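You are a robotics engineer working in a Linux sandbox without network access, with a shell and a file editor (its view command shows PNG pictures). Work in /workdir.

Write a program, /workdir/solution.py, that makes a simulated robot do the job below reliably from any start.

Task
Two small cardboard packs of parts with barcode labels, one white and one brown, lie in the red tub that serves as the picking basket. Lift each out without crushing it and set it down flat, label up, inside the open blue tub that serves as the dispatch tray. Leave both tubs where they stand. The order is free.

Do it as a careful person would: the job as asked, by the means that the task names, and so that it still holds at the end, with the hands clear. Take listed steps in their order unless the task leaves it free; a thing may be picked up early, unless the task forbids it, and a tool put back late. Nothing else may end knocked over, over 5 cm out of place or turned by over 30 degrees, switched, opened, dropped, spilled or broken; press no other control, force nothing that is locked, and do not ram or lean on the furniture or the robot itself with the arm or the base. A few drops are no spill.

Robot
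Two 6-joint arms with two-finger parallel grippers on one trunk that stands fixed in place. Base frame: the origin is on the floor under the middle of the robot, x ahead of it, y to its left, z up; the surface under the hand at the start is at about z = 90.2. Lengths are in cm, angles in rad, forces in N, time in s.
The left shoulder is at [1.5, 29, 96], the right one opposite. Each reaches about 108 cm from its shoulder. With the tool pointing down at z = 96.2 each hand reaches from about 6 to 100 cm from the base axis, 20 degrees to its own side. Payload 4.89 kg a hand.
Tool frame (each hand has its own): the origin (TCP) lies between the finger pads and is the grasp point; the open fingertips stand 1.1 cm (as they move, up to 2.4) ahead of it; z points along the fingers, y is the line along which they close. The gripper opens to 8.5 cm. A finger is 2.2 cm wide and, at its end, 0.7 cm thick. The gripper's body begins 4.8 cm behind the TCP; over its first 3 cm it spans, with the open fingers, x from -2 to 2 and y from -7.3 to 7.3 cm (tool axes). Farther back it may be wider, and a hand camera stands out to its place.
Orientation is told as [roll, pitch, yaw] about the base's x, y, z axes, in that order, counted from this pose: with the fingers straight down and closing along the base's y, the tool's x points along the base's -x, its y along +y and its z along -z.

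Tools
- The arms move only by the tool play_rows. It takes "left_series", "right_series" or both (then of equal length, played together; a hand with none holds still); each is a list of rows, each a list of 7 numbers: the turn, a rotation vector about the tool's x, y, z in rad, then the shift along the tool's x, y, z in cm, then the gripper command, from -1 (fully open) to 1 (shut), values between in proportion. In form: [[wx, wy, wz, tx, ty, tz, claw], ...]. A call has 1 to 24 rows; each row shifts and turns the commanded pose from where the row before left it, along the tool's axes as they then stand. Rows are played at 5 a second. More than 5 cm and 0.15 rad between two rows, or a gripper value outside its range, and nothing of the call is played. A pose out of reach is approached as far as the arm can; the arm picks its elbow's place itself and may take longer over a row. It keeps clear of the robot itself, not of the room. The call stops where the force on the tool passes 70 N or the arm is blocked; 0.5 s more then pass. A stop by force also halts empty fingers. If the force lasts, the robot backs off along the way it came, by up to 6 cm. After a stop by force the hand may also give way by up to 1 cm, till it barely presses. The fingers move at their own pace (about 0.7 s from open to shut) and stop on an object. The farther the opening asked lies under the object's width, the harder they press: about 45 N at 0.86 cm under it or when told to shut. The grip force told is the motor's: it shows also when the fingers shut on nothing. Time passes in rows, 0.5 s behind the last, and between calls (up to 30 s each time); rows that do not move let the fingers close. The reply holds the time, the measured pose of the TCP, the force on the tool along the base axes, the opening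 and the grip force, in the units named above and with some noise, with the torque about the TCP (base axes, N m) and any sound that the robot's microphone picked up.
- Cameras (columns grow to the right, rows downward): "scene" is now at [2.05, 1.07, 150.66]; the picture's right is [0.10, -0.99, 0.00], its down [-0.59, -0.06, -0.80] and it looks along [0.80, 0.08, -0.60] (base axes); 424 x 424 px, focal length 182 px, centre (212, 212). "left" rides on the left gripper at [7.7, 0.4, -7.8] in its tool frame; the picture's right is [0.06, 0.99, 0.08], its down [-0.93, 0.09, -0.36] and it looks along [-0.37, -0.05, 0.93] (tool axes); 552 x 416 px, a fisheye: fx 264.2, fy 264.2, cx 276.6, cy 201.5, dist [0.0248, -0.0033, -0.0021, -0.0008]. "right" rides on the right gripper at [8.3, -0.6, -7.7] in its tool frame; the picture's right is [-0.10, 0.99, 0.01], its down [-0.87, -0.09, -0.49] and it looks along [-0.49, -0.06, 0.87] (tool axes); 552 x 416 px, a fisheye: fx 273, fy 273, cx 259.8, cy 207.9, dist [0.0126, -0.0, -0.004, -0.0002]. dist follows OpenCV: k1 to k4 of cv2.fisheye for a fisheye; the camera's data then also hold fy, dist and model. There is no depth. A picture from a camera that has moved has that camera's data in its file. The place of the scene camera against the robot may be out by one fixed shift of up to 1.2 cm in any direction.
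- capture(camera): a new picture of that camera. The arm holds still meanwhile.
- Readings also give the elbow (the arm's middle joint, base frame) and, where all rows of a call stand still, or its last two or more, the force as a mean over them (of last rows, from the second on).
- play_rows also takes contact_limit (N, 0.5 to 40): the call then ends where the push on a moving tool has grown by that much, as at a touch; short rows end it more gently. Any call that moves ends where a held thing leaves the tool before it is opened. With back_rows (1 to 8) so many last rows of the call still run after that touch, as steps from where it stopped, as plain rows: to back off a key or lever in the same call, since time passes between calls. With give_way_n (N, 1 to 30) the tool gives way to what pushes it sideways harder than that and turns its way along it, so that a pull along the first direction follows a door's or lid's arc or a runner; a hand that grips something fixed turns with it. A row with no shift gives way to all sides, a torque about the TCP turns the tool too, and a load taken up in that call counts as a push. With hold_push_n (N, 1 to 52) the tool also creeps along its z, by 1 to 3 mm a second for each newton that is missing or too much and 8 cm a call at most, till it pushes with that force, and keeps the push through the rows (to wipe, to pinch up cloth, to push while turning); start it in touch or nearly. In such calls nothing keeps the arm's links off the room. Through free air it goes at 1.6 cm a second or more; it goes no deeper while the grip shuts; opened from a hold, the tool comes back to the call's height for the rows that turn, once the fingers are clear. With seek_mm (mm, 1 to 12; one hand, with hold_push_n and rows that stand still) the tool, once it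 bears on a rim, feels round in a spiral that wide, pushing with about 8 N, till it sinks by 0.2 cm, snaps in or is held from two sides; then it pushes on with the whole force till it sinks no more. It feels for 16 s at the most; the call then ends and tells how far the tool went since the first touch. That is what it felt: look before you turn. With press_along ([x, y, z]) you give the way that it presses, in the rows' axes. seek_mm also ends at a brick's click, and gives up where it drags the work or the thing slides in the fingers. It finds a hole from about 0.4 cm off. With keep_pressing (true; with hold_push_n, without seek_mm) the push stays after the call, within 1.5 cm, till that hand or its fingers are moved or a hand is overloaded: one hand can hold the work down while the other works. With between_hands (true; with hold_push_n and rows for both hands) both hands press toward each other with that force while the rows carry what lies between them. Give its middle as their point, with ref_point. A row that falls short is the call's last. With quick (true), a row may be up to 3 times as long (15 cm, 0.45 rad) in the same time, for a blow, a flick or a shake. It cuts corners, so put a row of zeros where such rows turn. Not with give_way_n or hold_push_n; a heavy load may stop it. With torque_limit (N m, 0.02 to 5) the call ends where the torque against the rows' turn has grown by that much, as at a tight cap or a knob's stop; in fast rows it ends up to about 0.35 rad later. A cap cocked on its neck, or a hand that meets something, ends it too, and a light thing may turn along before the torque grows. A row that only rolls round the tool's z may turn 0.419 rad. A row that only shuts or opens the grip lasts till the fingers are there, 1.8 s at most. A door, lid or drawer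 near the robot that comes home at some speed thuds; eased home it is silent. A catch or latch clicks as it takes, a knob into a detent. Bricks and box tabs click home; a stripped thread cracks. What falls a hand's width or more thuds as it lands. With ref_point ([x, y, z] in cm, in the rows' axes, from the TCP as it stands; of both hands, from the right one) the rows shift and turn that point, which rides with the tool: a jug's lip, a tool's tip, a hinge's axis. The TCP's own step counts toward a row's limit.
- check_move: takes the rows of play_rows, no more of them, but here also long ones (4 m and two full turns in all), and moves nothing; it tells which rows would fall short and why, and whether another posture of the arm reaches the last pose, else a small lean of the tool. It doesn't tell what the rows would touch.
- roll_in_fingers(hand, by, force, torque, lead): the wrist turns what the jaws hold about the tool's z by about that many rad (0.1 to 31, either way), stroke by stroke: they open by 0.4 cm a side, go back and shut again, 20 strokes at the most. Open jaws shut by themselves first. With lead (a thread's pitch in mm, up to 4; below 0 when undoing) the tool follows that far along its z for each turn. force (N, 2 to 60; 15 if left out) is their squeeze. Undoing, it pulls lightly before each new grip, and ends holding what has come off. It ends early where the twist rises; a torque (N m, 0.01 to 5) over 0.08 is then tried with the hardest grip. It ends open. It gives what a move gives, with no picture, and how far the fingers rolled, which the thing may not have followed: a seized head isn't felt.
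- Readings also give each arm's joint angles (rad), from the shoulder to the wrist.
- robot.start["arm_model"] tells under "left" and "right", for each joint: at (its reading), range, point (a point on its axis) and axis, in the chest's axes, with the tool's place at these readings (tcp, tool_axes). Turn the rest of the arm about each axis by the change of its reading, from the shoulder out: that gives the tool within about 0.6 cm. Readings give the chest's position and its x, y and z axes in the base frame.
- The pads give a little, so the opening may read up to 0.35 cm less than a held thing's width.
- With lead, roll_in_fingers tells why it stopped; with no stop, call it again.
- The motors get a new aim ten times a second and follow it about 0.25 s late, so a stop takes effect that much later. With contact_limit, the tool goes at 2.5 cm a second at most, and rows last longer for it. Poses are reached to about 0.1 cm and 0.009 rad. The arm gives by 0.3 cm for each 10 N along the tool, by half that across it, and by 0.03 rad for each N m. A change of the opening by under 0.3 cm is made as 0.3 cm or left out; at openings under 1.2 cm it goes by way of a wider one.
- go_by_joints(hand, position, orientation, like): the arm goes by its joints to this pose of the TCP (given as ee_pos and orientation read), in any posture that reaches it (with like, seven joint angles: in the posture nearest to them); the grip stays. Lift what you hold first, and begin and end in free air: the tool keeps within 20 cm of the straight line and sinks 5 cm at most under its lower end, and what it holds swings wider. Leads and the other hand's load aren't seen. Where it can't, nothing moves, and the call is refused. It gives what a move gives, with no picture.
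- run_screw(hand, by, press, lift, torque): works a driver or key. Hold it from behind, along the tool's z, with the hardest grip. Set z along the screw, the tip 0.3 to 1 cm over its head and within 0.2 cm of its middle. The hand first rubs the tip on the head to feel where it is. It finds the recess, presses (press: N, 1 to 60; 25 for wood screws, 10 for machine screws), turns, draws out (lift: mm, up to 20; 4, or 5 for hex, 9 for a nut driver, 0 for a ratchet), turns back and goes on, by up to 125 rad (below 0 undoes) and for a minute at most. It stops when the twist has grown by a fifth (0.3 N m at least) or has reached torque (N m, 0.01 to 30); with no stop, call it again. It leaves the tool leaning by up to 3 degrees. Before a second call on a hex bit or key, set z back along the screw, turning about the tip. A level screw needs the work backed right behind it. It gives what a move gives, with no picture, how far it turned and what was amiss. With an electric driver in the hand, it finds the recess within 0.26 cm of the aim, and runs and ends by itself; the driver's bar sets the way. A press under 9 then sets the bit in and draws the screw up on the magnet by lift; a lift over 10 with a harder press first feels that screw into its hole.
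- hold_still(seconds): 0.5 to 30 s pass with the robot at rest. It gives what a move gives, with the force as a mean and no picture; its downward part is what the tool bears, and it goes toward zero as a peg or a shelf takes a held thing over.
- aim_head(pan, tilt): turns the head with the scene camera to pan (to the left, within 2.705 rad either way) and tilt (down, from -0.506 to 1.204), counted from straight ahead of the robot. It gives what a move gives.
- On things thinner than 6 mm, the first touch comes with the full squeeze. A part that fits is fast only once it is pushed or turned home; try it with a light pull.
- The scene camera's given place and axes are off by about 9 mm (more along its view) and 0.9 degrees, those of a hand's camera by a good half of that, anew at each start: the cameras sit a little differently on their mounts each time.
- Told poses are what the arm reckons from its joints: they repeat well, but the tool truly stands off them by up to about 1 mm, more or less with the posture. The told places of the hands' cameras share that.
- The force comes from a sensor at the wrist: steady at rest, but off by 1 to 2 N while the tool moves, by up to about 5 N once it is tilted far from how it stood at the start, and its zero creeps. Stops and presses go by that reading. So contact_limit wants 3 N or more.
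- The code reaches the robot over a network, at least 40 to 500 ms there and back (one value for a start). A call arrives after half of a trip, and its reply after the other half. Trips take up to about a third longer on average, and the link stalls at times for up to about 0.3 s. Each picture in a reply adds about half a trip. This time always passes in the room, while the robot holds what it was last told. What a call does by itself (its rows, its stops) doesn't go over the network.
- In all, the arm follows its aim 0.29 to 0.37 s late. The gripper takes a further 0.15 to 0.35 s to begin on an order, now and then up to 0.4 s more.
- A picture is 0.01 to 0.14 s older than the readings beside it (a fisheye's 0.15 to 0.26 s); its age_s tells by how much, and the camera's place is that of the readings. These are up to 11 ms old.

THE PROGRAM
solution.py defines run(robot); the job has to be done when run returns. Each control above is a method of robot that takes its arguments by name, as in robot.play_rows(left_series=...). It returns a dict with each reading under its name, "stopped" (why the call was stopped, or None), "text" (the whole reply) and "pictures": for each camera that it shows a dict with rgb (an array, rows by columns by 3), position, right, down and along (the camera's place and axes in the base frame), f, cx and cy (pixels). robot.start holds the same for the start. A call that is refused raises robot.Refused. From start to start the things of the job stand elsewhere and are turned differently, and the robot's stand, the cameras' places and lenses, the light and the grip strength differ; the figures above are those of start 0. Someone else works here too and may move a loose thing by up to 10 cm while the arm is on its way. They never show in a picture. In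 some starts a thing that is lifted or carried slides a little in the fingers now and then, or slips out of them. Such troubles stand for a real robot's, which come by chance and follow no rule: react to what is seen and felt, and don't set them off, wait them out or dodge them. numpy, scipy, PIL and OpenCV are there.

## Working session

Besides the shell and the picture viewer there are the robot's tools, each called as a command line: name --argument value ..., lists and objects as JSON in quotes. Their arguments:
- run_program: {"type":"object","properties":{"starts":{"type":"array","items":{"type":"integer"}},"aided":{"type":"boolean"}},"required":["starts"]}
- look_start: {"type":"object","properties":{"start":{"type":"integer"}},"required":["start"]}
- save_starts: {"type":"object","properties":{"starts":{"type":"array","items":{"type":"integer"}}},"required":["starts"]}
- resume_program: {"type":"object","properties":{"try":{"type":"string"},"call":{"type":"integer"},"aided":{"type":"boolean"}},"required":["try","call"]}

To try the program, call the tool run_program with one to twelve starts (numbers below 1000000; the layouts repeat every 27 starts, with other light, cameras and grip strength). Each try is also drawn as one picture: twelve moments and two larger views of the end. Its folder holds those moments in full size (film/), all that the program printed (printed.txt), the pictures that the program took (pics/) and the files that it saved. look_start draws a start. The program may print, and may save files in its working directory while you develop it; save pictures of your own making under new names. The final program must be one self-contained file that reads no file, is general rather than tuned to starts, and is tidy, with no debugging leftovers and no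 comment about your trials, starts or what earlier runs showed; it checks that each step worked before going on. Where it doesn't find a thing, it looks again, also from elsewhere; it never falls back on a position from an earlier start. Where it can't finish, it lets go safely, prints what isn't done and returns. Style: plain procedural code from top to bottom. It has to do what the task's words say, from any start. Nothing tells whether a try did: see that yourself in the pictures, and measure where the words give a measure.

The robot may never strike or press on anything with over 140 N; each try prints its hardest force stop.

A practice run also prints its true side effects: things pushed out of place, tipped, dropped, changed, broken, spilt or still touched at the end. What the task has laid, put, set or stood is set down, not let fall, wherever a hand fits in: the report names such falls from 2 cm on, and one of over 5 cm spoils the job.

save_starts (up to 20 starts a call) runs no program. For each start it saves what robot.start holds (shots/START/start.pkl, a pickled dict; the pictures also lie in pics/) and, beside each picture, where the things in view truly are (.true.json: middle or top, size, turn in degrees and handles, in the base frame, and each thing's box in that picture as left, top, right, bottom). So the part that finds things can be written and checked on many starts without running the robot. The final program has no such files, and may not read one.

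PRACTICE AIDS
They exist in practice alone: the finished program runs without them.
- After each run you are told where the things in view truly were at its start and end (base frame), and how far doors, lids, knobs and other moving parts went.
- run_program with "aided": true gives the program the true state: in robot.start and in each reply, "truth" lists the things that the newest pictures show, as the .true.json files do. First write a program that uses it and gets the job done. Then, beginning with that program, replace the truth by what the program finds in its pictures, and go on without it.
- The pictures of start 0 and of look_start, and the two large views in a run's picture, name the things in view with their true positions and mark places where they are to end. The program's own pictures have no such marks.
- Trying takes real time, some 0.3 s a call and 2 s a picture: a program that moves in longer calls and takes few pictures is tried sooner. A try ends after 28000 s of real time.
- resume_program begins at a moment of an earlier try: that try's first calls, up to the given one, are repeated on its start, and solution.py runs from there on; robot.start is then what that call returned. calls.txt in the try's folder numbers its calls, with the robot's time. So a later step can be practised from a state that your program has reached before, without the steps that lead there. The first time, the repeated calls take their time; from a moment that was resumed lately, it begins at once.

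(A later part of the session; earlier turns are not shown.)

```bash
cd /workdir && cat dev/main.py; cat dev/trace.py; cat dev/build.sh; cat dev/summ.py; cat dev/lib.py
```

```text
def rest(job):
    job["reading"] = job["robot"].hold_still(seconds=0.5)


def look(job, camera):
    """A picture taken at rest, with the camera's place corrected as far as it is known."""
    rest(job)
    picture = dict(job["robot"].capture(camera=camera)["pictures"][camera])
    if camera in job["shift"]:
        picture["position"] = picture["position"] + tool_pose(job, camera)[1] @ job["shift"][camera]
    return picture


def go(job, hand, goal, step=4.0):
    """Travel through free air; any stop is trouble."""
    stopped = travel(job, hand, goal, step)
    if stopped:
        raise Trouble(f"the {hand} hand was stopped on its way: {stopped}")


def park(job, hand):
    side = 1 if hand == "left" else -1
    go(job, hand, (np.array([35.0, 56.0 * side, job["table"] + 36]), turn(UP, 0.3 * side) @ TOOL_DOWN))


def use(job, hand):
    """Give this hand the room over the table."""
    if job["busy"] != hand:
        park(job, HANDS[hand == "left"])
    job["busy"] = hand


def nearest_hand(job, *places):
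    return min(HANDS, key=lambda hand: max(np.linalg.norm(place[:2] - job["arms"][hand]["base"][:2]) for place in places))


def floor_under(job, point):
    return job["table"] + (TUB_BASE if tub_holding(job, point) else 0.0)


def is_pack(picture, pack, support):
    """Whether outline, label and colour of the card bear out this pack."""
    label, tint = label_match(picture, pack), border_tint(picture, pack)
    coloured = abs(tint) < 0.25 if pack["name"] == "white" else tint > 0.25
    return coloured and support > 0.6 and label > 0.2 and support + label > 1.0


def measure_pack(job, picture, name, place, half):
    """The pack that lies label up within half of this place, its distance judged by its size; or None."""
    size, found = PACK_SIZE[name], []
    centre = np.array([place[0], place[1], job["table"] + TUB_BASE + size[2] / 2])
    for middle, axes in search_labels(picture, size, centre, half):
        pack, support = fit_pack(picture, {"name": name, "size": size, "centre": middle, "axes": axes}, 1.0)
        if is_pack(picture, pack, support) and pack["centre"][2] > centre[2] - 2.5:
            found.append((support, pack))
    return max(found, key=lambda entry: entry[0])[1] if found else None


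def see_pack(job, picture, name, place, half):
    """Note where the pack lies if this picture shows it, and return it."""
    pack = measure_pack(job, picture, name, place, half)
    if pack:
        sight = pack["centre"] - picture["position"]
        rise = pack["centre"][2] - floor_under(job, pack["centre"]) - pack["size"][2] / 2
        pack["flat"] = rise < 1.5
        if pack["flat"]:
            pack["centre"] = pack["centre"] - sight * rise / sight[2]
        job["packs"][name] = pack
    return pack


def look_down(job, hand, place, yaw, height):
    """A picture from over this place, with the line of this yaw running across it."""
    use(job, hand)
    away = place[:2] - job["arms"][hand]["base"][:2]
    heading = np.arctan2(away[1], away[0])
    R = turn(UP, heading + (yaw - heading) % np.pi - np.pi / 2) @ TOOL_DOWN
    go(job, hand, (np.array([place[0], place[1], job["table"] + height]) + R[:, 0], R))
    return look(job, hand)


def look_into(job, hand, name, guess):
    """Measure a tub from above, and the packs in it. Returns whether the tub was found there."""
    for height, skew in ((31.0, 0.0), (36.0, 0.5), (36.0, -0.5)):
        picture = look_down(job, hand, guess, guess[3] + skew, height)
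        guess = np.array([guess[0], guess[1], job["table"], guess[3]])
        slack = 0.1 if hand in job["shift"] else 1.0
        tub, support = fit_tub(picture, guess, slack)
        if support < 0.7:
            tub, support = fit_tub(picture, search_tub([picture], name, job["table"])[0], slack)
        wall = plane_points(tub[:3] + UP * RIM_EDGE, turn(UP, tub[3]), TUB_MOUTH, 1.0)
        if support > 0.7 and np.median(np.nan_to_num(tub_colour(colours_at(picture, project(picture, wall)), name))) > 0.15:
            job["tubs"][name] = np.array([tub[0], tub[1], job["table"], tub[3]])
            for colour in PACK_SIZE:
                if colour in job["packs"] and tub_holding(job, job["packs"][colour]["centre"]) == name:
                    del job["packs"][colour]
                see_pack(job, picture, colour, tub, 19.0)
            return True
    return False


def find_tubs(job):
    """Find both tubs from high up, then measure each from close by."""
    for x, left, right, pan in ((42.0, 38.0, -22.0, 0.2), (52.0, 58.0, -2.0, 0.5), (52.0, 15.0, -42.0, -0.3)):
        for hand, y in sorted((("left", left), ("right", right)), key=lambda goal: -abs(goal[1])):
            go(job, hand, (np.array([x, y, job["table"] + 40]), TOOL_DOWN))
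        job["busy"] = None
        job["robot"].aim_head(pan=pan, tilt=0.8)
        pictures = [look(job, camera) for camera in ("scene", *HANDS)]
        guesses = {name: [job["tubs"][name]] if name in job["tubs"] else search_tub(pictures, name, job["table"])
                   for name in ("blue", "red")}
        for name in guesses:
            for guess in guesses[name]:
                hand = nearest_hand(job, guess, *(others[0] for others in guesses.values()))
                if name in job["tubs"] or look_into(job, hand, name, guess):
                    break
        if len(job["tubs"]) == 2:
            return
    raise Trouble("the tubs were not both found")


def calibrate(job, hand, pack):
    """Find the true place of the hand's camera, and the table's height, from three views round a pack."""
    arm, rows, values = job["arms"][hand], [], []
    top = pack["centre"] + UP * pack["size"][2] / 2
    use(job, hand)
    for twist, lean in ((-1.5, 0.0), (1.5, 0.0), (2.9, 0.45)):
        R = axes_in_reach(arm, top + 17 * UP, turn(np.cross(arm_posture(arm, top, -UP)[0], UP), lean) @ -UP, twist)
        go(job, hand, (top - 17.5 * R[:, 2], R))
        picture = look(job, hand)
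        seen = measure_pack(job, picture, pack["name"], top, 9.0)
        if seen is None:
            raise Trouble(f"the {pack['name']} pack was not seen from all sides")
        sight = unit(seen["centre"] - picture["position"])
        weight = (np.eye(3) - 0.8 * np.outer(sight, sight)) / 0.08
        rows.append(weight @ np.hstack([np.eye(3), -tool_pose(job, hand)[1]]))
        values.append(weight @ seen["centre"])
    rows, values = np.vstack([*rows, np.eye(6)[3:] / 0.5]), np.concatenate([*values, np.zeros(3)])
    solution = np.linalg.lstsq(rows, values, rcond=None)[0]
    if np.linalg.norm(rows @ solution - values) > 6.5:
        raise Trouble(f"the views of the {pack['name']} pack do not agree")
    if not job["shift"]:
        job["table"] += solution[2] - pack["size"][2] / 2 - floor_under(job, solution[:3])
    job["shift"][hand] = solution[3:]


def look_round(job):
    """Measure both tubs and the packs afresh; search the table for a pack that is in neither."""
    job["packs"].clear()
    for name in ("blue", "red"):
        if not look_into(job, job["busy"], name, job["tubs"][name]):
            del job["tubs"][name]
            find_tubs(job)


def pending(job):
    """The names of the packs that have not been set down flat in the blue tub."""
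    def done(pack):
        return pack["name"] in job["placed"] and pack["flat"] and tub_holding(job, pack["centre"]) == "blue"
    return [name for name in PACK_SIZE if not (name in job["packs"] and done(job["packs"][name]))]


def others_of(job, name):
    return [pack for pack in job["packs"].values() if pack["name"] != name]


def plan_move(job):
    """The next move: of the pack and the end of the blue tub that leave the cheapest whole job."""
    names = [name for name in pending(job) if name in job["packs"]]
    moves = {}
    for name in names:
        pack, others = job["packs"][name], others_of(job, name)
        grasps = grasp_options(job, pack, others)
        for end in (1, -1):
            moves[name, end] = best_move(job, pack, grasps, list(tray_spots(job, pack["size"], end)), others)

    def whole_cost(key):
        later = [moves[name, -key[1]] for name in names if name != key[0]]
        return 1.1 * moves[key]["cost"] + sum(min(other["cost"], 15) if other else 15 for other in later)

    key = min((key for key in moves if moves[key]), key=whole_cost, default=None)
    return key and dict(moves[key], name=key[0])


def still_there(job, hand, name, margin):
    """Look whether the pack lies as planned; one that does not is watched till it rests."""
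    before = job["packs"][name]
    for attempt in range(6):
        pack = see_pack(job, look(job, hand), name, before["centre"], 15.0 if attempt or margin > 0.5 else 8.0)
        if pack is None:
            if attempt:
                raise Trouble(f"the {name} pack is not where it was")
            continue
        offset = (pack["centre"] - before["centre"]) @ before["axes"]
        if abs(offset[0]) < 2 * margin and abs(offset[1]) < margin and abs(pack["axes"][:, 0] @ before["axes"][:, 1]) < 0.06:
            return attempt == 0
        before = pack
    raise Trouble(f"the {name} pack does not come to rest")


def rise(job, hand, step=2.5):
    """Straight up to the carrying height."""
    p, R = tool_pose(job, hand)
    return move(job, hand, (np.array([p[0], p[1], max(p[2], job["table"] + CARRY)]), R), step)


def reach_for(job, hand, name, pose):
    """Bring the open fingers down round the pack, checking on the way. Returns False if it has moved."""
    p, R = pose
    planned = job["packs"][name]["centre"]
    use(job, hand)
    if job["opening"][hand] != OPEN:
        set_opening(job, hand, OPEN)
    go(job, hand, (np.array([p[0], p[1], job["table"] + CARRY]), R))
    if not still_there(job, hand, name, 0.7):
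        return False
    p = p + job["packs"][name]["centre"] - planned
    planned = job["packs"][name]["centre"]
    stopped = move(job, hand, (p - 5.5 * R[:, 2], R), 2.5)
    if not stopped and still_there(job, hand, name, 0.45):
        p = p + job["packs"][name]["centre"] - planned
        stopped = move(job, hand, (p - 4.0 * R[:, 2], R), 0.5, contact_limit=4)
        stopped = stopped or move(job, hand, (p, R), 0.5, contact_limit=4)
        if not stopped and still_there(job, hand, name, 0.45):
            return True
        move(job, hand, (p - 5.5 * R[:, 2], R), 1.5)
    rise(job, hand)
    if stopped:
        raise Trouble(f"the fingers met something on the way to the {name} pack")
    return False


def grip(job, hand, name, width):
    """Shut in small steps till the pads just bear on the card."""
    squeeze = job["squeeze"][name]
    for extra in (1.0, 0.66, 0.33):
        if set_opening(job, hand, width - squeeze + extra) > 3.0:
            raise Trouble(f"the {name} pack lies askew between the fingers")
    while set_opening(job, hand, width - squeeze) < GRIP_FORCE and squeeze < MOST_SQUEEZE:
        squeeze += 0.025
        set_opening(job, hand, width - squeeze + 0.33)


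def held_pack(job, hand, name, held):
    """The pack's pose in the fingers as the hand's camera shows it."""
    picture = look(job, hand)
    p, R = tool_pose(job, hand)
    fits = []
    for slid in (0.0, 1.0, 2.0, 3.0):
        guess = dict(job["packs"][name], centre=p + R @ held[0] - slid * UP, axes=R @ held[1])
        fits.append(fit_pack(picture, guess, 1.0, 0.05))
    pack, support = max(fits, key=lambda fit: fit[1])
    if support < 0.55 or label_match(picture, pack) < 0.2:
        raise Trouble(f"the {name} pack does not show in the fingers")
    return R.T @ (pack["centre"] - p), R.T @ pack["axes"]


def carry(job, plan):
    """Take the pack that lies between the fingers to its spot, and set it down."""
    name, grasp = plan["name"], plan["grasp"]
    hand, held = grasp["hand"], grasp["held"]
    job["placed"].discard(name)
    grip(job, hand, name, grasp["width"])
    p, R = tool_pose(job, hand)
    held = (R.T @ (job["packs"][name]["centre"] - p) * [1, 0, 1], held[1])
    job["load"] = plan
    stopped = move(job, hand, (p + 1.5 * UP, R), 0.5) or rise(job, hand, 2.0)
    if stopped:
        raise Trouble(f"the {name} pack was not lifted: {stopped}")
    held_pack(job, hand, name, held)
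    q, S = tool_pose_for(held, *plan["spot"])
    go(job, hand, (np.array([q[0], q[1], job["table"] + CARRY]), S), 3.0)
    seen = held_pack(job, hand, name, held)
    slid = max(0.0, (S @ (held[0] - seen[0]))[2])
    stopped = move(job, hand, (q + (slid + 4.0) * UP, S), 2.0)
    if stopped:
        raise Trouble(f"the {name} pack was not lowered: {stopped}")
    stopped = move(job, hand, (q - 0.3 * UP, S), 0.25, contact_limit=3)
    seen = held_pack(job, hand, name, held)
    p, R = tool_pose(job, hand)
    if stopped and "left the tool" in stopped or (p + R @ seen[0] - plan["spot"][0])[2] > 1.5:
        raise Trouble(f"the {name} pack did not reach the floor in the fingers: {stopped}")
    set_opening(job, hand, grasp["width"] + 1.5)
    job["load"] = None
    job["placed"].add(name)
    move(job, hand, (p - 4.0 * R[:, 2], R), 1.0)
    rise(job, hand)
    set_opening(job, hand, OPEN)
    if not see_pack(job, look(job, hand), name, plan["spot"][0], 10.0):
        raise Trouble(f"the {name} pack does not show where it was set down")


def nudge(job, name, plan):
    """Push a pack away from the wall with the inside of one finger."""
    hand = plan["hand"]
    if reach_for(job, hand, name, plan["pose"]):
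        p, R = tool_pose(job, hand)
        push = plan["goal"] - plan["pose"][0]
        move(job, hand, (p + push, R), 0.3, contact_limit=8)
        move(job, hand, (tool_pose(job, hand)[0] - 0.5 * unit(push), R), 0.5)
        rise(job, hand, 1.5)
        job["stale"] = True


def next_step(job):
    """Do what comes next. Returns True once both packs are seen to lie as asked."""
    if job["stale"]:
        look_round(job)
        job["stale"] = False
    if not pending(job):
        look_into(job, job["busy"], "blue", job["tubs"]["blue"])
        return not pending(job)
    lying = [job["packs"][name] for name in pending(job) if name in job["packs"]]
    if not lying:
        raise Trouble("no pack that is still to be moved is in sight")
    plan = plan_move(job)
    pushes = [] if plan and plan["grasp"]["cost"] < 6 else [
        (pack["name"], plan_nudge(job, pack, others_of(job, pack["name"]))) for pack in lying]
    name, push = next(((name, push) for name, push in pushes if push), (None, None))
    if not plan and not push:
        raise Trouble("the fingers do not fit round a pack")
    hand = push["hand"] if push else plan["grasp"]["hand"]
    if hand not in job["shift"]:
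        calibrate(job, hand, max(lying, key=lambda pack: pack_room(job, pack, [])))
        job["stale"] = True
    elif push:
        nudge(job, name, push)
    elif reach_for(job, hand, plan["name"], plan["grasp"]["pose"]):
        carry(job, plan)
    return False


def let_go(job):
    """Free the working hand; a pack that it still holds is first lowered onto what lies under it."""
    hand = job["busy"]
    if job["load"]:
        rest(job)
        if job["reading"][hand + "_gripper_force"] > 1.0:
            p, R = tool_pose(job, hand)
            move(job, hand, (np.array([p[0], p[1], job["table"] + 3.0]), R), 0.4, contact_limit=3)
        job["load"] = None
    if hand:
        set_opening(job, hand, OPEN)
        rise(job, hand)


def run(robot):
    start = robot.start
    chest = np.array(start["chest position"])
    job = {"robot": robot, "reading": start, "table": TABLE, "tubs": {}, "packs": {}, "placed": set(), "shift": {},
           "busy": None, "load": None, "stale": False, "cameras": {}, "opening": dict.fromkeys(HANDS, OPEN),
           "squeeze": dict.fromkeys(PACK_SIZE, LEAST_SQUEEZE),
           "arms": {hand: arm_dimensions(start["arm_model"][hand], chest) for hand in HANDS}}
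    for hand in HANDS:
        p, R = tool_pose(job, hand)
        job["cameras"][hand] = R.T @ (start["pictures"][hand]["position"] - p)
    troubles = 0
    for _ in range(30):
        try:
            if len(job["tubs"]) < 2:
                find_tubs(job)
            if next_step(job):
                break
        except (Trouble, robot.Refused) as trouble:
            print("Trouble:", trouble)
            let_go(job)
            job["stale"] = True
            troubles += 1
            if troubles == 6:
                break
    for name in pending(job):
        print(f"Not done: the {name} pack has not been set down label up in the blue tub.")


# ---- development only: logging ----
import pickle, sys, time
LOG, DETAIL = [], []
_NAMES = {"cup hooks box": "white", "o-rings box": "brown"}
_JOB = {}
def _fmt(x):
    if isinstance(x, np.ndarray): return str(np.round(x, 2).tolist())
    if isinstance(x, dict):
        if "rgb" in x: return "pic"
        if "robot" in x: return ""
        if "centre" in x: return f"{x['name']}@{_fmt(x['centre'])} yaw {np.degrees(np.arctan2(x['axes'][1,0], x['axes'][0,0])):.1f} up {_fmt(x['axes'][2])}"
        if "grasp" in x: return f"plan {x.get('name')} c={x['cost']:.1f} {_fmt(x['grasp'])} spot {_fmt(x['spot'][0])}"
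        if "pose" in x: return f"{x['hand']} c={x['cost']:.1f} p={_fmt(x['pose'][0])} z={_fmt(x['pose'][1][:,2])}"
        return "{..}"
    if isinstance(x, tuple): return "(" + ",".join(_fmt(v[:, 2] if getattr(v, 'shape', 0) == (3, 3) else v) for v in x) + ")"
    if isinstance(x, float): return f"{x:.2f}"
    return str(x)[:110]
def _trace(name, extra=None):
    f = globals()[name]
    def g(*a, **k):
        if a and isinstance(a[0], dict) and "robot" in a[0]: _JOB["job"] = a[0]
        try:
            r = f(*a, **k)
        except Trouble as e:
            DETAIL.append(f"   {name} raised {e}"); raise
        j = _JOB["job"]
        DETAIL.append(f"{j['reading']['t']:6.1f} {name}({' '.join(_fmt(v) for v in a)}) -> {_fmt(r)} {extra(j, a, r) if extra else ''}")
        return r
    globals()[name] = g
def _hand(j, a, r):
    rd, h = j["reading"], a[1]
    return f"| {rd[h+'_ee_pos']} F={rd[h+'_contact_force']} w={rd[h+'_gripper_width']} g={rd[h+'_gripper_force']}"
def _look(j, a, r):
    tr = j["reading"].get("truth") or _JOB.get("truth") or []
    tr = _JOB.get("truth") or []
    LOG.append({"tag": sys._getframe(2).f_code.co_name, "cam": a[1], "pic": {k: v for k, v in r.items() if k != "smooth"}, "truth": tr, "table": j["table"],
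                "tubs": dict(j["tubs"]), "reading": {k: v for k, v in j["reading"].items() if k not in ("truth", "pictures", "text")}})
    return f"#{len(LOG)-1} " + " ".join(f"{_NAMES.get(t['name'], 'tub')}{t['centre']}/{t['yaw']}/{t['tilt']}" for t in tr if t["name"] in _NAMES or t["name"] == "storage tub")
for _n in ("see_pack", "plan_move", "plan_nudge", "held_pack", "still_there", "reach_for", "carry", "let_go"): _trace(_n)
_trace("look", _look); _trace("move", _hand); _trace("set_opening", _hand); _trace("travel", _hand)
_trace("look_into", lambda j, a, r: _fmt(j["tubs"].get(a[2])))
_trace("calibrate", lambda j, a, r: f"table {j['table']:.2f} shift {_fmt(j['shift'][a[1]])}")
_trace("measure_pack")
_run = run
class _Proxy:
    def __init__(s, r): s._r = r
    def __getattr__(s, n): return getattr(s._r, n)
    def capture(s, **k):
        r = s._r.capture(**k); _JOB["truth"] = r.get("truth"); return r
def run(robot):
    try:
        _run(_Proxy(robot))
    finally:
        pickle.dump(LOG, open("log.pkl", "wb"))
        open("detail.txt", "w").write("\n".join(DETAIL))
cd /workdir; if [ "$1" = final ]; then cat dev/motion.py dev/vision.py dev/main.py > solution.py; else cat dev/motion.py dev/vision.py dev/main.py dev/trace.py $1 > solution.py; fi; python3 -c "import solution" && wc -l solution.py
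import sys,re,glob,pickle
from lib import *
for d in sorted(glob.glob(f'/workdir/runs/{sys.argv[1]}_*'),key=lambda s:int(s.split('start')[-1])):
    try: T=open(d+'/detail.txt').read()
    except Exception: print(d,'no detail'); continue
    L=pickle.load(open(d+'/log.pkl','rb'))
    tz=[t['foot_top_z'][0] for e in L for t in e['truth'] if t['name']=='storage tub']
    cal=re.findall(r'calibrate\( (\w).*table ([\d.]+) shift (.*)',T)
    s=d.split('/')[-1]+' '+' '.join(f'{h} dz={float(z)-(tz[0] if tz else 0):.2f} {sh}' for h,z,sh in cal)
    grips=[]
    for m in re.finditer(r'set_opening\( \w+ ([\d.]+)\) -> ([\d.]+)',T):
        w=float(m[1])
        if 6.2<w<6.5 and float(m[2])>0.5 or w<6.0: grips.append(f'{m[1]}:{m[2][:3]}')
    s+=' grips '+' '.join(grips)+f" moved={T.count('still_there')and len(re.findall(r'still_there.*-> False',T))} nudges={T.count('plan_nudge')} looks={len(L)}"
    print(s)
    for l in open(d+'/printed.txt').read().splitlines(): print('     ',l[:200])
import sys; sys.path.insert(0,'/workdir/dev')
exec(open('/workdir/dev/motion.py').read()); exec(open('/workdir/dev/vision.py').read())
from geo import logs
import time, pickle, json
from PIL import Image
NAMES = {"cup hooks box": "white", "o-rings box": "brown"}
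def true_tubs(truth):
    out={}
    packs=[t for t in truth if t['name'] in NAMES]
    blue=[t for t in truth if t['name']=='tub blue']
    for t in truth:
        if t['name']=='storage tub':
            a=np.radians(t['yaw']); c=np.array(t['centre'])-0.5*np.array([np.cos(a),np.sin(a),0]); c[2]=t['foot_top_z'][0]
            n=('blue' if np.linalg.norm(np.array(blue[0]['top'][:2])-c[:2])<5 else 'red') if blue else ('red' if any(np.linalg.norm(np.array(p['centre'][:2])-c[:2])<13 for p in packs) else 'blue')
            out[n]=np.array([*c,a])
    return out
def true_packs(truth):
    return {NAMES[t['name']]:dict(name=NAMES[t['name']],size=PACK_SIZE[NAMES[t['name']]],centre=np.array(t['centre']),axes=turn(UP,np.radians(t['yaw'])),tilt=t['tilt']) for t in truth if t['name'] in NAMES}
def dang(a,m=np.pi): return np.degrees((a+m/2)%m-m/2)
np.set_printoptions(precision=2,suppress=True,linewidth=200)

def draw(pic,pieces,centre,axes,im=None,col=(0,255,0),sc=1):
    if im is None: im=cv2.resize(pic['rgb'],None,fx=sc,fy=sc,interpolation=cv2.INTER_CUBIC)
    for q in project(pic,centre+pieces@axes.T):
        if q.min()>-500: cv2.line(im,*[tuple((((v+0.5)*sc-0.5)*16).astype(int)) for v in q],col,1,cv2.LINE_AA,4)
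    return im
def sheet(ims,cols,out='/workdir/pics/m.png'):
    h=max(i.shape[0] for i in ims); w=max(i.shape[1] for i in ims); rows=(len(ims)+cols-1)//cols
    M=np.zeros((rows*h,cols*w,3),np.uint8)
    for i,im in enumerate(ims): M[i//cols*h:i//cols*h+im.shape[0],i%cols*w:i%cols*w+im.shape[1]]=im
    Image.fromarray(M).save(out)
```

```bash
cd /workdir && cat runs/011_start3/printed.txt; cut -c1-260 runs/011_start3/detail.txt | head -150; ls runs/011_start3
```

```text
Trouble: the fingers do not fit round a pack
Trouble: the fingers do not fit round a pack
Trouble: the fingers do not fit round a pack
Trouble: the fingers do not fit round a pack
Trouble: the fingers do not fit round a pack
Trouble: the fingers do not fit round a pack
Not done: the white pack has not been set down label up in the blue tub.
Not done: the brown pack has not been set down label up in the blue tub.
   1.9 travel( left ([42.0, 38.0, 130.2],[0.0, 0.0, -1.0]) 4.00) -> None | [41.99, 37.98, 130.14] F=[0.1, 0.0, 0.0] w=8.51 g=0.0
   4.4 travel( right ([42.0, -22.0, 130.2],[0.0, 0.0, -1.0]) 4.00) -> None | [41.98, -21.93, 130.21] F=[-0.2, 0.3, -0.3] w=8.51 g=0.0
   7.0 look( scene) -> pic #0 brown[51.3, -4.9, 92.0]/100.0/0 white[49.2, 6.9, 91.8]/100.0/0 tub[50.2, 1.5, 96.3]/100.0/0 tub[41.8, 65.7, 96.3]/156.0/0
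   8.7 look( left) -> pic #1 brown[51.3, -4.9, 92.0]/100.0/0 white[49.2, 6.9, 91.8]/100.0/0 tub[50.2, 1.5, 96.3]/100.0/0 tub[41.8, 65.7, 96.3]/156.0/0
  10.3 look( right) -> pic #2 brown[51.3, -4.9, 92.0]/100.0/0 white[49.2, 6.9, 91.8]/100.0/0 tub[50.2, 1.5, 96.3]/100.0/0 tub[41.8, 65.7, 96.3]/156.0/0
  15.1 travel( right ([35.0, -56.0, 126.2],[0.0, 0.0, -1.0]) 4.00) -> None | [34.92, -55.95, 126.25] F=[-0.1, 0.4, -0.1] w=8.51 g=0.1
  18.6 travel( left ([42.1, 63.21, 121.2],[0.0, 0.0, -1.0]) 4.00) -> None | [42.0, 63.29, 121.25] F=[-0.2, -0.1, -0.2] w=8.51 g=0.0
  19.9 look( left) -> pic #3 brown[51.3, -4.9, 92.0]/100.0/0 white[49.2, 6.9, 91.8]/100.0/0 tub[41.8, 65.7, 96.3]/156.0/0
  19.9 measure_pack( pic white [42.17, 65.11, 88.53, 2.71] 19.00) -> None 
  19.9 see_pack( pic white [42.17, 65.11, 88.53, 2.71] 19.00) -> None 
  19.9 measure_pack( pic brown [42.17, 65.11, 88.53, 2.71] 19.00) -> None 
  19.9 see_pack( pic brown [42.17, 65.11, 88.53, 2.71] 19.00) -> None 
  19.9 look_into( left blue [42.5, 64.13, 90.2, 2.72]) -> True [42.17, 65.11, 90.2, 2.71]
  25.1 travel( left ([48.74, 0.93, 121.2],[0.0, 0.0, -1.0]) 4.00) -> None | [48.77, 0.93, 121.26] F=[0.0, 0.3, -0.3] w=8.51 g=0.1
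  26.3 look( left) -> pic #4 brown[51.3, -4.9, 92.0]/100.0/0 white[49.2, 6.9, 91.8]/100.0/0 tub[50.2, 1.5, 96.3]/100.0/0
  26.3 measure_pack( pic white [49.91, 0.94, 88.67, 1.74] 19.00) -> white@[48.65, 6.64, 91.93] yaw 99.1 up [-0.0, 0.0, 1.0] 
  26.3 see_pack( pic white [49.91, 0.94, 88.67, 1.74] 19.00) -> white@[48.47, 6.49, 92.75] yaw 99.1 up [-0.0, 0.0, 1.0] 
  26.3 measure_pack( pic brown [49.91, 0.94, 88.67, 1.74] 19.00) -> brown@[50.84, -5.02, 91.42] yaw 99.8 up [-0.0, -0.0, 1.0] 
  26.3 see_pack( pic brown [49.91, 0.94, 88.67, 1.74] 19.00) -> brown@[50.41, -4.82, 93.0] yaw 99.8 up [-0.0, -0.0, 1.0] 
  26.3 look_into( left red [49.73, 1.1, 90.2, 1.75]) -> True [49.91, 0.94, 90.2, 1.74]
  26.3 plan_move() -> plan white c=0.0 left c=0.0 p=[48.47, 6.49, 93.5] z=[-0.0, -0.0, -1.0] spot [36.72, 67.62, 92.75] 
  32.1 travel( left ([50.41, -4.82, 113.0],[0.0, 0.0, -1.0]) 4.00) -> None | [50.3, -4.87, 112.94] F=[0.0, -0.1, 0.3] w=8.51 g=0.1
  33.4 look( left) -> pic #5 brown[51.3, -4.9, 92.0]/100.0/0 white[49.2, 6.9, 91.8]/100.0/0 tub[50.2, 1.5, 96.3]/100.0/0
  33.4 measure_pack( pic brown [50.41, -4.82, 95.5] 9.00) -> brown@[51.31, -4.54, 91.01] yaw 99.9 up [-0.0, 0.0, 1.0] 
  40.8 travel( left ([50.41, -4.82, 113.0],[0.0, 0.0, -1.0]) 4.00) -> None | [50.33, -4.88, 112.96] F=[-0.2, 0.1, 0.0] w=8.51 g=0.1
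  42.1 look( left) -> pic #6 brown[51.3, -4.9, 92.0]/100.0/0 white[49.2, 6.9, 91.8]/100.0/0 tub[50.2, 1.5, 96.3]/100.0/0
  42.1 measure_pack( pic brown [50.41, -4.82, 95.5] 9.00) -> brown@[51.16, -5.18, 91.29] yaw 99.8 up [-0.0, 0.0, 1.0] 
  45.9 travel( left ([44.13, -0.5, 111.26],[0.36, -0.25, -0.9]) 4.00) -> None | [44.13, -0.49, 111.23] F=[0.1, 0.6, -0.3] w=8.51 g=0.1
  47.1 look( left) -> pic #7 brown[51.3, -4.9, 92.0]/100.0/0 white[49.2, 6.9, 91.8]/100.0/0 tub[50.2, 1.5, 96.3]/100.0/0
  47.1 measure_pack( pic brown [50.41, -4.82, 95.5] 9.00) -> brown@[52.02, -5.19, 91.38] yaw 99.5 up [-0.0, -0.0, 1.0] 
  47.1 calibrate( left brown@[50.41, -4.82, 93.0] yaw 99.8 up [-0.0, -0.0, 1.0]) -> None table 89.33 shift [-0.35, 0.15, -0.86]
  52.9 travel( left ([41.76, 64.2, 120.33],[0.0, 0.0, -1.0]) 4.00) -> None | [41.52, 64.29, 120.35] F=[-0.1, 0.4, 0.0] w=8.51 g=0.1
  54.2 look( left) -> pic #8 brown[51.3, -4.9, 92.0]/100.0/0 white[49.2, 6.9, 91.8]/100.0/0 tub[41.8, 65.7, 96.3]/156.0/0
  54.2 measure_pack( pic white [42.19, 65.49, 89.33, 2.71] 19.00) -> None 
  54.2 see_pack( pic white [42.19, 65.49, 89.33, 2.71] 19.00) -> None 
  54.2 measure_pack( pic brown [42.19, 65.49, 89.33, 2.71] 19.00) -> None 
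  54.2 see_pack( pic brown [42.19, 65.49, 89.33, 2.71] 19.00) -> None 
  54.2 look_into( left blue [42.17, 65.11, 90.2, 2.71]) -> True [42.19, 65.49, 89.33, 2.71]
  60.1 travel( left ([48.92, 0.77, 120.33],[0.0, 0.0, -1.0]) 4.00) -> None | [48.96, 0.84, 120.46] F=[-0.2, -0.2, -0.3] w=8.51 g=0.1
  61.4 look( left) -> pic #9 brown[51.3, -4.9, 92.0]/100.0/0 white[49.2, 6.9, 91.8]/100.0/0 tub[50.2, 1.5, 96.3]/100.0/0
  61.4 measure_pack( pic white [50.27, 1.14, 89.44, 1.74] 19.00) -> white@[49.11, 6.98, 92.29] yaw 98.7 up [-0.0, 0.0, 1.0] 
  61.4 see_pack( pic white [50.27, 1.14, 89.44, 1.74] 19.00) -> white@[49.2, 7.06, 91.88] yaw 98.7 up [-0.0, 0.0, 1.0] 
  61.4 measure_pack( pic brown [50.27, 1.14, 89.44, 1.74] 19.00) -> brown@[51.23, -4.82, 92.1] yaw 99.3 up [-0.0, -0.0, 1.0] 
  61.4 see_pack( pic brown [50.27, 1.14, 89.44, 1.74] 19.00) -> brown@[51.22, -4.81, 92.13] yaw 99.3 up [-0.0, -0.0, 1.0] 
  61.4 look_into( left red [49.91, 0.94, 90.2, 1.74]) -> True [50.27, 1.14, 89.33, 1.74]
  61.4 plan_move() -> plan white c=0.0 left c=0.0 p=[49.2, 7.06, 92.63] z=[-0.0, -0.0, -1.0] spot [36.74, 67.99, 91.88] 
  66.8 travel( left ([49.2, 7.06, 111.33],[-0.0, -0.0, -1.0]) 4.00) -> None | [49.17, 6.89, 111.41] F=[0.2, 0.4, 0.4] w=8.51 g=0.0
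  68.1 look( left) -> pic #10 brown[51.3, -4.9, 92.0]/100.0/0 white[49.2, 6.9, 91.8]/100.0/0 tub[50.2, 1.5, 96.3]/100.0/0
  68.1 measure_pack( pic white [49.2, 7.06, 91.88] 15.00) -> white@[49.14, 7.02, 91.84] yaw 100.7 up [-0.0, 0.0, 1.0] 
  68.1 see_pack( pic white [49.2, 7.06, 91.88] 15.00) -> white@[49.14, 7.01, 91.88] yaw 100.7 up [-0.0, 0.0, 1.0] 
  68.1 still_there( left white 0.70) -> True 
  70.8 move( left ([49.14, 7.01, 98.13],[-0.0, -0.0, -1.0]) 2.50) -> None | [49.19, 7.02, 98.06] F=[0.0, 0.4, 0.8] w=8.51 g=0.1
  72.0 look( left) -> pic #11 brown[51.3, -4.9, 92.0]/100.0/0 white[45.0, 6.9, 91.8]/99.0/0 tub[50.2, 1.5, 96.3]/100.0/0
  72.0 measure_pack( pic white [49.14, 7.01, 91.88] 8.00) -> white@[44.99, 7.19, 91.57] yaw 98.1 up [-0.0, -0.0, 1.0] 
  72.0 see_pack( pic white [49.14, 7.01, 91.88] 8.00) -> white@[45.08, 7.03, 91.88] yaw 98.1 up [-0.0, -0.0, 1.0] 
  73.8 look( left) -> pic #12 brown[51.3, -4.9, 92.0]/100.0/0 white[45.0, 6.9, 91.8]/99.0/0 tub[50.2, 1.5, 96.3]/100.0/0
  73.8 measure_pack( pic white [45.08, 7.03, 91.88] 15.00) -> white@[44.99, 7.18, 91.59] yaw 98.0 up [-0.0, -0.0, 1.0] 
  73.8 see_pack( pic white [45.08, 7.03, 91.88] 15.00) -> white@[45.08, 7.03, 91.88] yaw 98.0 up [-0.0, -0.0, 1.0] 
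  73.8 still_there( left white 0.45) -> False 
  76.5 move( left ([49.17, 7.07, 111.33],[0.0, 0.01, -1.0]) 2.50) -> None | [49.14, 7.07, 111.39] F=[0.1, 0.3, 0.1] w=8.51 g=0.1
  76.5 reach_for( left white ([49.2, 7.06, 92.63],[-0.0, -0.0, -1.0])) -> False 
  76.5 plan_move() -> plan brown c=0.0 left c=0.0 p=[51.22, -4.81, 92.63] z=[0.0, -0.0, -1.0] spot [36.74, 67.99, 92.13] 
  83.3 travel( left ([51.22, -4.81, 111.33],[0.0, -0.0, -1.0]) 4.00) -> None | [51.28, -4.79, 111.42] F=[0.1, 0.3, -0.1] w=8.51 g=0.1
  84.5 look( left) -> pic #13 brown[51.3, -4.9, 92.0]/100.0/0 white[45.0, 6.9, 91.8]/99.0/0 tub[50.2, 1.5, 96.3]/100.0/0
  84.5 measure_pack( pic brown [51.22, -4.81, 92.13] 15.00) -> brown@[51.37, -4.82, 92.06] yaw 100.4 up [-0.0, 0.0, 1.0] 
  84.5 see_pack( pic brown [51.22, -4.81, 92.13] 15.00) -> brown@[51.37, -4.8, 92.13] yaw 100.4 up [-0.0, 0.0, 1.0] 
  84.5 still_there( left brown 0.70) -> True 
  87.4 move( left ([51.37, -4.8, 98.13],[0.0, -0.0, -1.0]) 2.50) -> None | [51.33, -4.81, 98.09] F=[0.5, 0.1, 0.1] w=8.51 g=0.0
  88.7 look( left) -> pic #14 brown[51.3, -4.9, 92.0]/100.0/0 white[45.0, 6.9, 91.8]/99.0/0 tub[50.2, 1.5, 96.3]/100.0/0
  88.7 measure_pack( pic brown [51.37, -4.8, 92.13] 8.00) -> brown@[51.34, -5.03, 91.95] yaw 100.3 up [0.0, 0.0, 1.0] 
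  88.7 see_pack( pic brown [51.37, -4.8, 92.13] 8.00) -> brown@[51.33, -4.93, 92.13] yaw 100.3 up [0.0, 0.0, 1.0] 
  88.7 still_there( left brown 0.45) -> True 
  90.7 move( left ([51.33, -4.93, 96.63],[0.0, -0.0, -1.0]) 0.50) -> None | [51.31, -4.93, 96.63] F=[0.0, 0.3, 0.1] w=8.51 g=0.1
  93.4 move( left ([51.33, -4.93, 92.63],[0.0, -0.0, -1.0]) 0.50) -> None | [51.32, -4.92, 92.65] F=[0.0, -0.1, 0.2] w=8.51 g=0.0
  94.7 look( left) -> pic #15 brown[51.3, -4.9, 92.0]/100.0/0 white[45.0, 6.9, 91.8]/99.0/0 tub[50.2, 1.5, 96.3]/100.0/0
  94.7 measure_pack( pic brown [51.33, -4.93, 92.13] 8.00) -> brown@[51.33, -5.12, 91.88] yaw 99.9 up [0.0, 0.0, 1.0] 
  94.7 see_pack( pic brown [51.33, -4.93, 92.13] 8.00) -> brown@[51.31, -4.91, 92.13] yaw 99.9 up [0.0, 0.0, 1.0] 
  94.7 still_there( left brown 0.45) -> True 
  94.7 reach_for( left brown ([51.22, -4.81, 92.63],[0.0, -0.0, -1.0])) -> True 
  97.2 set_opening( left 6.92) -> 0.00 | [51.31, -4.91, 92.65] F=[0.4, -0.1, 0.4] w=6.92 g=0.0
  98.9 set_opening( left 6.58) -> 0.10 | [51.31, -4.91, 92.65] F=[0.2, -0.1, 0.5] w=6.65 g=0.1
 100.6 set_opening( left 6.25) -> 0.00 | [51.31, -4.91, 92.65] F=[0.4, 0.0, 0.4] w=6.23 g=0.0
 102.3 set_opening( left 5.92) -> 2.10 | [51.31, -4.91, 92.66] F=[0.3, 0.2, 0.3] w=5.97 g=2.1
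 103.8 move( left ([51.31, -4.91, 94.16],[0.0, -0.0, -1.0]) 0.50) -> None | [51.28, -4.89, 94.12] F=[0.0, 0.6, -1.1] w=5.97 g=1.9
 106.5 move( left ([51.28, -4.89, 111.33],[0.0, -0.0, -1.0]) 2.00) -> None | [51.3, -4.96, 111.34] F=[-0.1, -0.1, -0.7] w=5.97 g=1.6
 107.8 look( left) -> pic #16 brown[51.3, -5.0, 110.7]/100.0/0 white[45.0, 6.9, 91.8]/99.0/0 tub[50.2, 1.5, 96.3]/100.0/0
 107.8 held_pack( left brown ([0.0, 0.0, 0.53],[-0.0, -0.0, -1.0])) -> ([-0.27, 0.03, 0.89],[-0.01, -0.01, -1.0]) 
 119.2 travel( left ([36.74, 67.99, 111.33],[0.0, -0.0, -1.0]) 3.00) -> None | [36.53, 67.96, 111.44] F=[0.3, -0.5, -0.6] w=5.97 g=1.5
 120.4 look( left) -> pic #17 brown[36.6, 67.9, 110.8]/-24.0/0 white[45.0, 6.9, 91.8]/99.0/0 tub[41.8, 65.7, 96.3]/156.0/0
 120.4 held_pack( left brown ([0.0, 0.0, 0.53],[-0.0, -0.0, -1.0])) -> ([-0.23, 0.03, 0.91],[-0.03, -0.0, -1.0]) 
 123.3 move( left ([36.74, 67.99, 97.03],[0.0, -0.0, -1.0]) 2.00) -> None | [36.67, 68.03, 97.04] F=[0.3, 0.2, -0.2] w=5.97 g=1.6
 128.1 move( left ([36.74, 67.99, 92.36],[0.0, -0.0, -1.0]) 0.25) -> stopped in row 19 (left hand): the force on the tool changed by as much as was asked; the commanded pose now l | [36.69, 68.05, 92.59] F=[0.5, 0.6, -0.2] w=5.97 g=1.3
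 129.3 look( left) -> pic #18 brown[36.8, 68.0, 92.1]/-25.0/0 white[45.0, 6.9, 91.8]/99.0/0 tub[41.8, 65.7, 96.3]/156.0/0
 129.3 held_pack( left brown ([0.0, 0.0, 0.53],[-0.0, -0.0, -1.0])) -> ([-0.23, 0.03, 0.72],[-0.02, 0.0, -1.0]) 
 131.9 set_opening( left 7.50) -> 0.10 | [36.69, 68.06, 92.6] F=[0.4, 0.4, 0.4] w=7.56 g=0.1
 133.6 move( left ([36.68, 68.07, 96.6],[0.0, -0.0, -1.0]) 1.00) -> None | [36.71, 68.06, 96.66] F=[-0.2, 0.0, -0.7] w=7.56 g=0.1
 135.7 move( left ([36.71, 68.06, 111.33],[0.0, -0.0, -1.0]) 2.50) -> None | [36.77, 68.03, 111.29] F=[-0.3, 0.3, -0.1] w=7.56 g=0.0
 137.8 set_opening( left 8.50) -> 0.10 | [36.77, 68.04, 111.29] F=[-0.2, 0.1, -0.2] w=8.51 g=0.1
 139.1 look( left) -> pic #19 brown[36.8, 68.0, 92.0]/-25.0/0 white[45.0, 6.9, 91.8]/99.0/0 tub[41.8, 65.7, 96.3]/156.0/0
 139.1 measure_pack( pic brown [36.74, 67.99, 92.13] 10.00) -> brown@[36.65, 68.15, 91.93] yaw -25.1 up [-0.0, -0.0, 1.0] 
 139.1 see_pack( pic brown [36.74, 67.99, 92.13] 10.00) -> brown@[36.7, 68.12, 92.13] yaw -25.1 up [-0.0, -0.0, 1.0] 
 139.1 carry( plan brown c=0.0 left c=0.0 p=[51.22, -4.81, 92.63] z=[0.0, -0.0, -1.0] spot [36.74, 67.99, 92.13]) -> None 
 139.1 plan_move() -> None 
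 139.1 plan_nudge( white@[45.08, 7.03, 91.88] yaw 98.0 up [-0.0, -0.0, 1.0] [{'name': 'brown', 'size': array([8., 6., 5.]), 'centre': array([36.70318382, 68.11900317, 92.12619281]), 'axe) -> None 
 141.4 set_opening( left 8.50) -> 0.00 | [36.77, 68.04, 111.29] F=[-0.2, 0.2, -0.3] w=8.51 g=0.0
 142.6 move( left ([36.77, 68.04, 111.33],[0.0, -0.0, -1.0]) 2.50) -> None | [36.77, 68.04, 111.29] F=[0.1, 0.3, 0.2] w=8.51 g=0.1
 142.6 let_go() -> None 
 145.8 travel( left ([41.78, 64.58, 120.33],[0.0, 0.0, -1.0]) 4.00) -> None | [41.78, 64.58, 120.34] F=[0.4, 0.4, -0.4] w=8.51 g=0.1
 147.1 look( left) -> pic #20 brown[36.8, 68.0, 92.0]/-25.0/0 white[45.0, 6.9, 91.8]/99.0/0 tub[41.8, 65.7, 96.3]/156.0/0
 147.1 measure_pack( pic white [42.2, 65.54, 89.32, 2.71] 19.00) -> None 
 147.1 see_pack( pic white [42.2, 65.54, 89.32, 2.71] 19.00) -> None 
 147.1 measure_pack( pic brown [42.2, 65.54, 89.32, 2.71] 19.00) -> brown@[36.76, 68.25, 92.07] yaw -26.5 up [0.0, 0.0, 1.0] 
 147.1 see_pack( pic brown [42.2, 65.54, 89.32, 2.71] 19.00) -> brown@[36.76, 68.23, 92.13] yaw -26.5 up [0.0, 0.0, 1.0] 
 147.1 look_into( left blue [42.19, 65.49, 89.33, 2.71]) -> True [42.2, 65.54, 89.33, 2.71]
 152.4 travel( left ([49.29, 0.97, 120.33],[0.0, 0.0, -1.0]) 4.00) -> None | [49.19, 0.93, 120.4] F=[0.1, -0.2, -0.1] w=8.51 g=0.0
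 153.7 look( left) -> pic #21 brown[36.8, 68.0, 92.0]/-25.0/0 white[45.0, 6.9, 91.8]/99.0/0 tub[50.2, 1.5, 96.3]/100.0/0
 153.7 measure_pack( pic white [50.27, 1.17, 89.42, 1.74] 19.00) -> white@[45.17, 7.14, 91.65] yaw 98.8 up [-0.0, -0.0, 1.0] 
 153.7 see_pack( pic white [50.27, 1.17, 89.42, 1.74] 19.00) -> white@[45.15, 7.1, 91.88] yaw 98.8 up [-0.0, -0.0, 1.0] 
 153.7 measure_pack( pic brown [50.27, 1.17, 89.42, 1.74] 19.00) -> None 
 153.7 see_pack( pic brown [50.27, 1.17, 89.42, 1.74] 19.00) -> None 
 153.7 look_into( left red [50.27, 1.14, 89.33, 1.74]) -> True [50.27, 1.17, 89.33, 1.74]
 153.7 plan_move() -> None 
 153.7 plan_nudge( white@[45.15, 7.1, 91.88] yaw 98.8 up [-0.0, -0.0, 1.0] [{'name': 'brown', 'size': array([8., 6., 5.]), 'centre': array([36.76286858, 68.23408969, 92.12619281]), 'axe) -> None 
 156.6 set_opening( left 8.50) -> 0.00 | [49.21, 0.92, 120.37] F=[-0.2, 0.3, -0.3] w=8.51 g=0.0
 157.7 move( left ([49.21, 0.92, 120.37],[-0.0, -0.0, -1.0]) 2.50) -> None | [49.21, 0.92, 120.37] F=[0.1, 0.2, 0.0] w=8.51 g=0.0
 157.7 let_go() -> None 
 162.0 travel( left ([41.79, 64.63, 120.33],[0.0, 0.0, -1.0]) 4.00) -> None | [41.78, 64.69, 120.4] F=[0.6, -0.4, 0.3] w=8.51 g=0.1
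 163.2 look( left) -> pic #22 brown[36.8, 68.0, 92.0]/-25.0/0 white[45.0, 6.9, 91.8]/99.0/0 tub[41.8, 65.7, 96.3]/156.0/0
 163.2 measure_pack( pic white [42.22, 65.55, 89.31, 2.71] 19.00) -> None 
 163.2 see_pack( pic white [42.22, 65.55, 89.31, 2.71] 19.00) -> None 
 163.2 measure_pack( pic brown [42.22, 65.55, 89.31, 2.71] 19.00) -> brown@[36.79, 68.05, 92.46] yaw -26.5 up [0.0, 0.0, 1.0] 
 163.2 see_pack( pic brown [42.22, 65.55, 89.31, 2.71] 19.00) -> brown@[36.78, 68.15, 92.13] yaw -26.5 up [0.0, 0.0, 1.0] 
 163.2 look_into( left blue [42.2, 65.54, 89.33, 2.71]) -> True [42.22, 65.55, 89.33, 2.71]
 169.4 travel( left ([49.29, 1.0, 120.33],[0.0, 0.0, -1.0]) 4.00) -> None | [49.23, 1.02, 120.28] F=[-0.2, 0.4, 0.4] w=8.51 g=0.1
 170.7 look( left) -> pic #23 brown[36.8, 68.0, 92.0]/-25.0/0 white[45.0, 6.9, 91.8]/99.0/0 tub[50.2, 1.5, 96.3]/100.0/0
 170.7 measure_pack( pic white [50.26, 1.17, 89.42, 1.74] 19.00) -> white@[45.14, 7.14, 91.75] yaw 98.9 up [0.0, -0.0, 1.0] 
 170.7 see_pack( pic white [50.26, 1.17, 89.42, 1.74] 19.00) -> white@[45.12, 7.12, 91.88] yaw 98.9 up [0.0, -0.0, 1.0] 
 170.7 measure_pack( pic brown [50.26, 1.17, 89.42, 1.74] 19.00) -> None 
 170.7 see_pack( pic brown [50.26, 1.17, 89.42, 1.74] 19.00) -> None 
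 170.7 look_into( left red [50.27, 1.17, 89.33, 1.74]) -> True [50.26, 1.17, 89.33, 1.74]
 170.7 plan_move() -> None 
 170.7 plan_nudge( white@[45.12, 7.12, 91.88] yaw 98.9 up [0.0, -0.0, 1.0] [{'name': 'brown', 'size': array([8., 6., 5.]), 'centre': array([36.77968926, 68.14679936, 92.12619281]), 'axe) -> None 
 173.6 set_opening( left 8.50) -> 0.00 | [49.23, 1.02, 120.28] F=[-0.5, 0.5, 0.0] w=8.51 g=0.0
 174.6 move( left ([49.23, 1.02, 120.28],[-0.0, 0.0, -1.0]) 2.50) -> None | [49.23, 1.02, 120.28] F=[-0.1, 0.2, -0.3] w=8.51 g=0.2
 174.6 let_go() -> None 
 179.8 travel( left ([41.8, 64.64, 120.33],[0.0, 0.0, -1.0]) 4.00) -> None | [41.93, 64.51, 120.32] F=[0.2, -0.3, 0.4] w=8.51 g=0.1
 181.1 look( left) -> pic #24 brown[36.8, 68.0, 92.0]/-25.0/0 white[45.0, 6.9, 91.8]/99.0/0 tub[41.8, 65.7, 96.3]/156.0/0
 181.1 measure_pack( pic white [42.2, 65.52, 89.32, 2.71] 19.00) -> None 
 181.1 see_pack( pic white [42.2, 65.52, 89.32, 2.71] 19.00) -> None 
 181.1 measure_pack( pic brown [42.2, 65.52, 89.32, 2.71] 19.00) -> None 
calls.txt
detail.txt
film.png
log.pkl
printed.txt
solution.py
```

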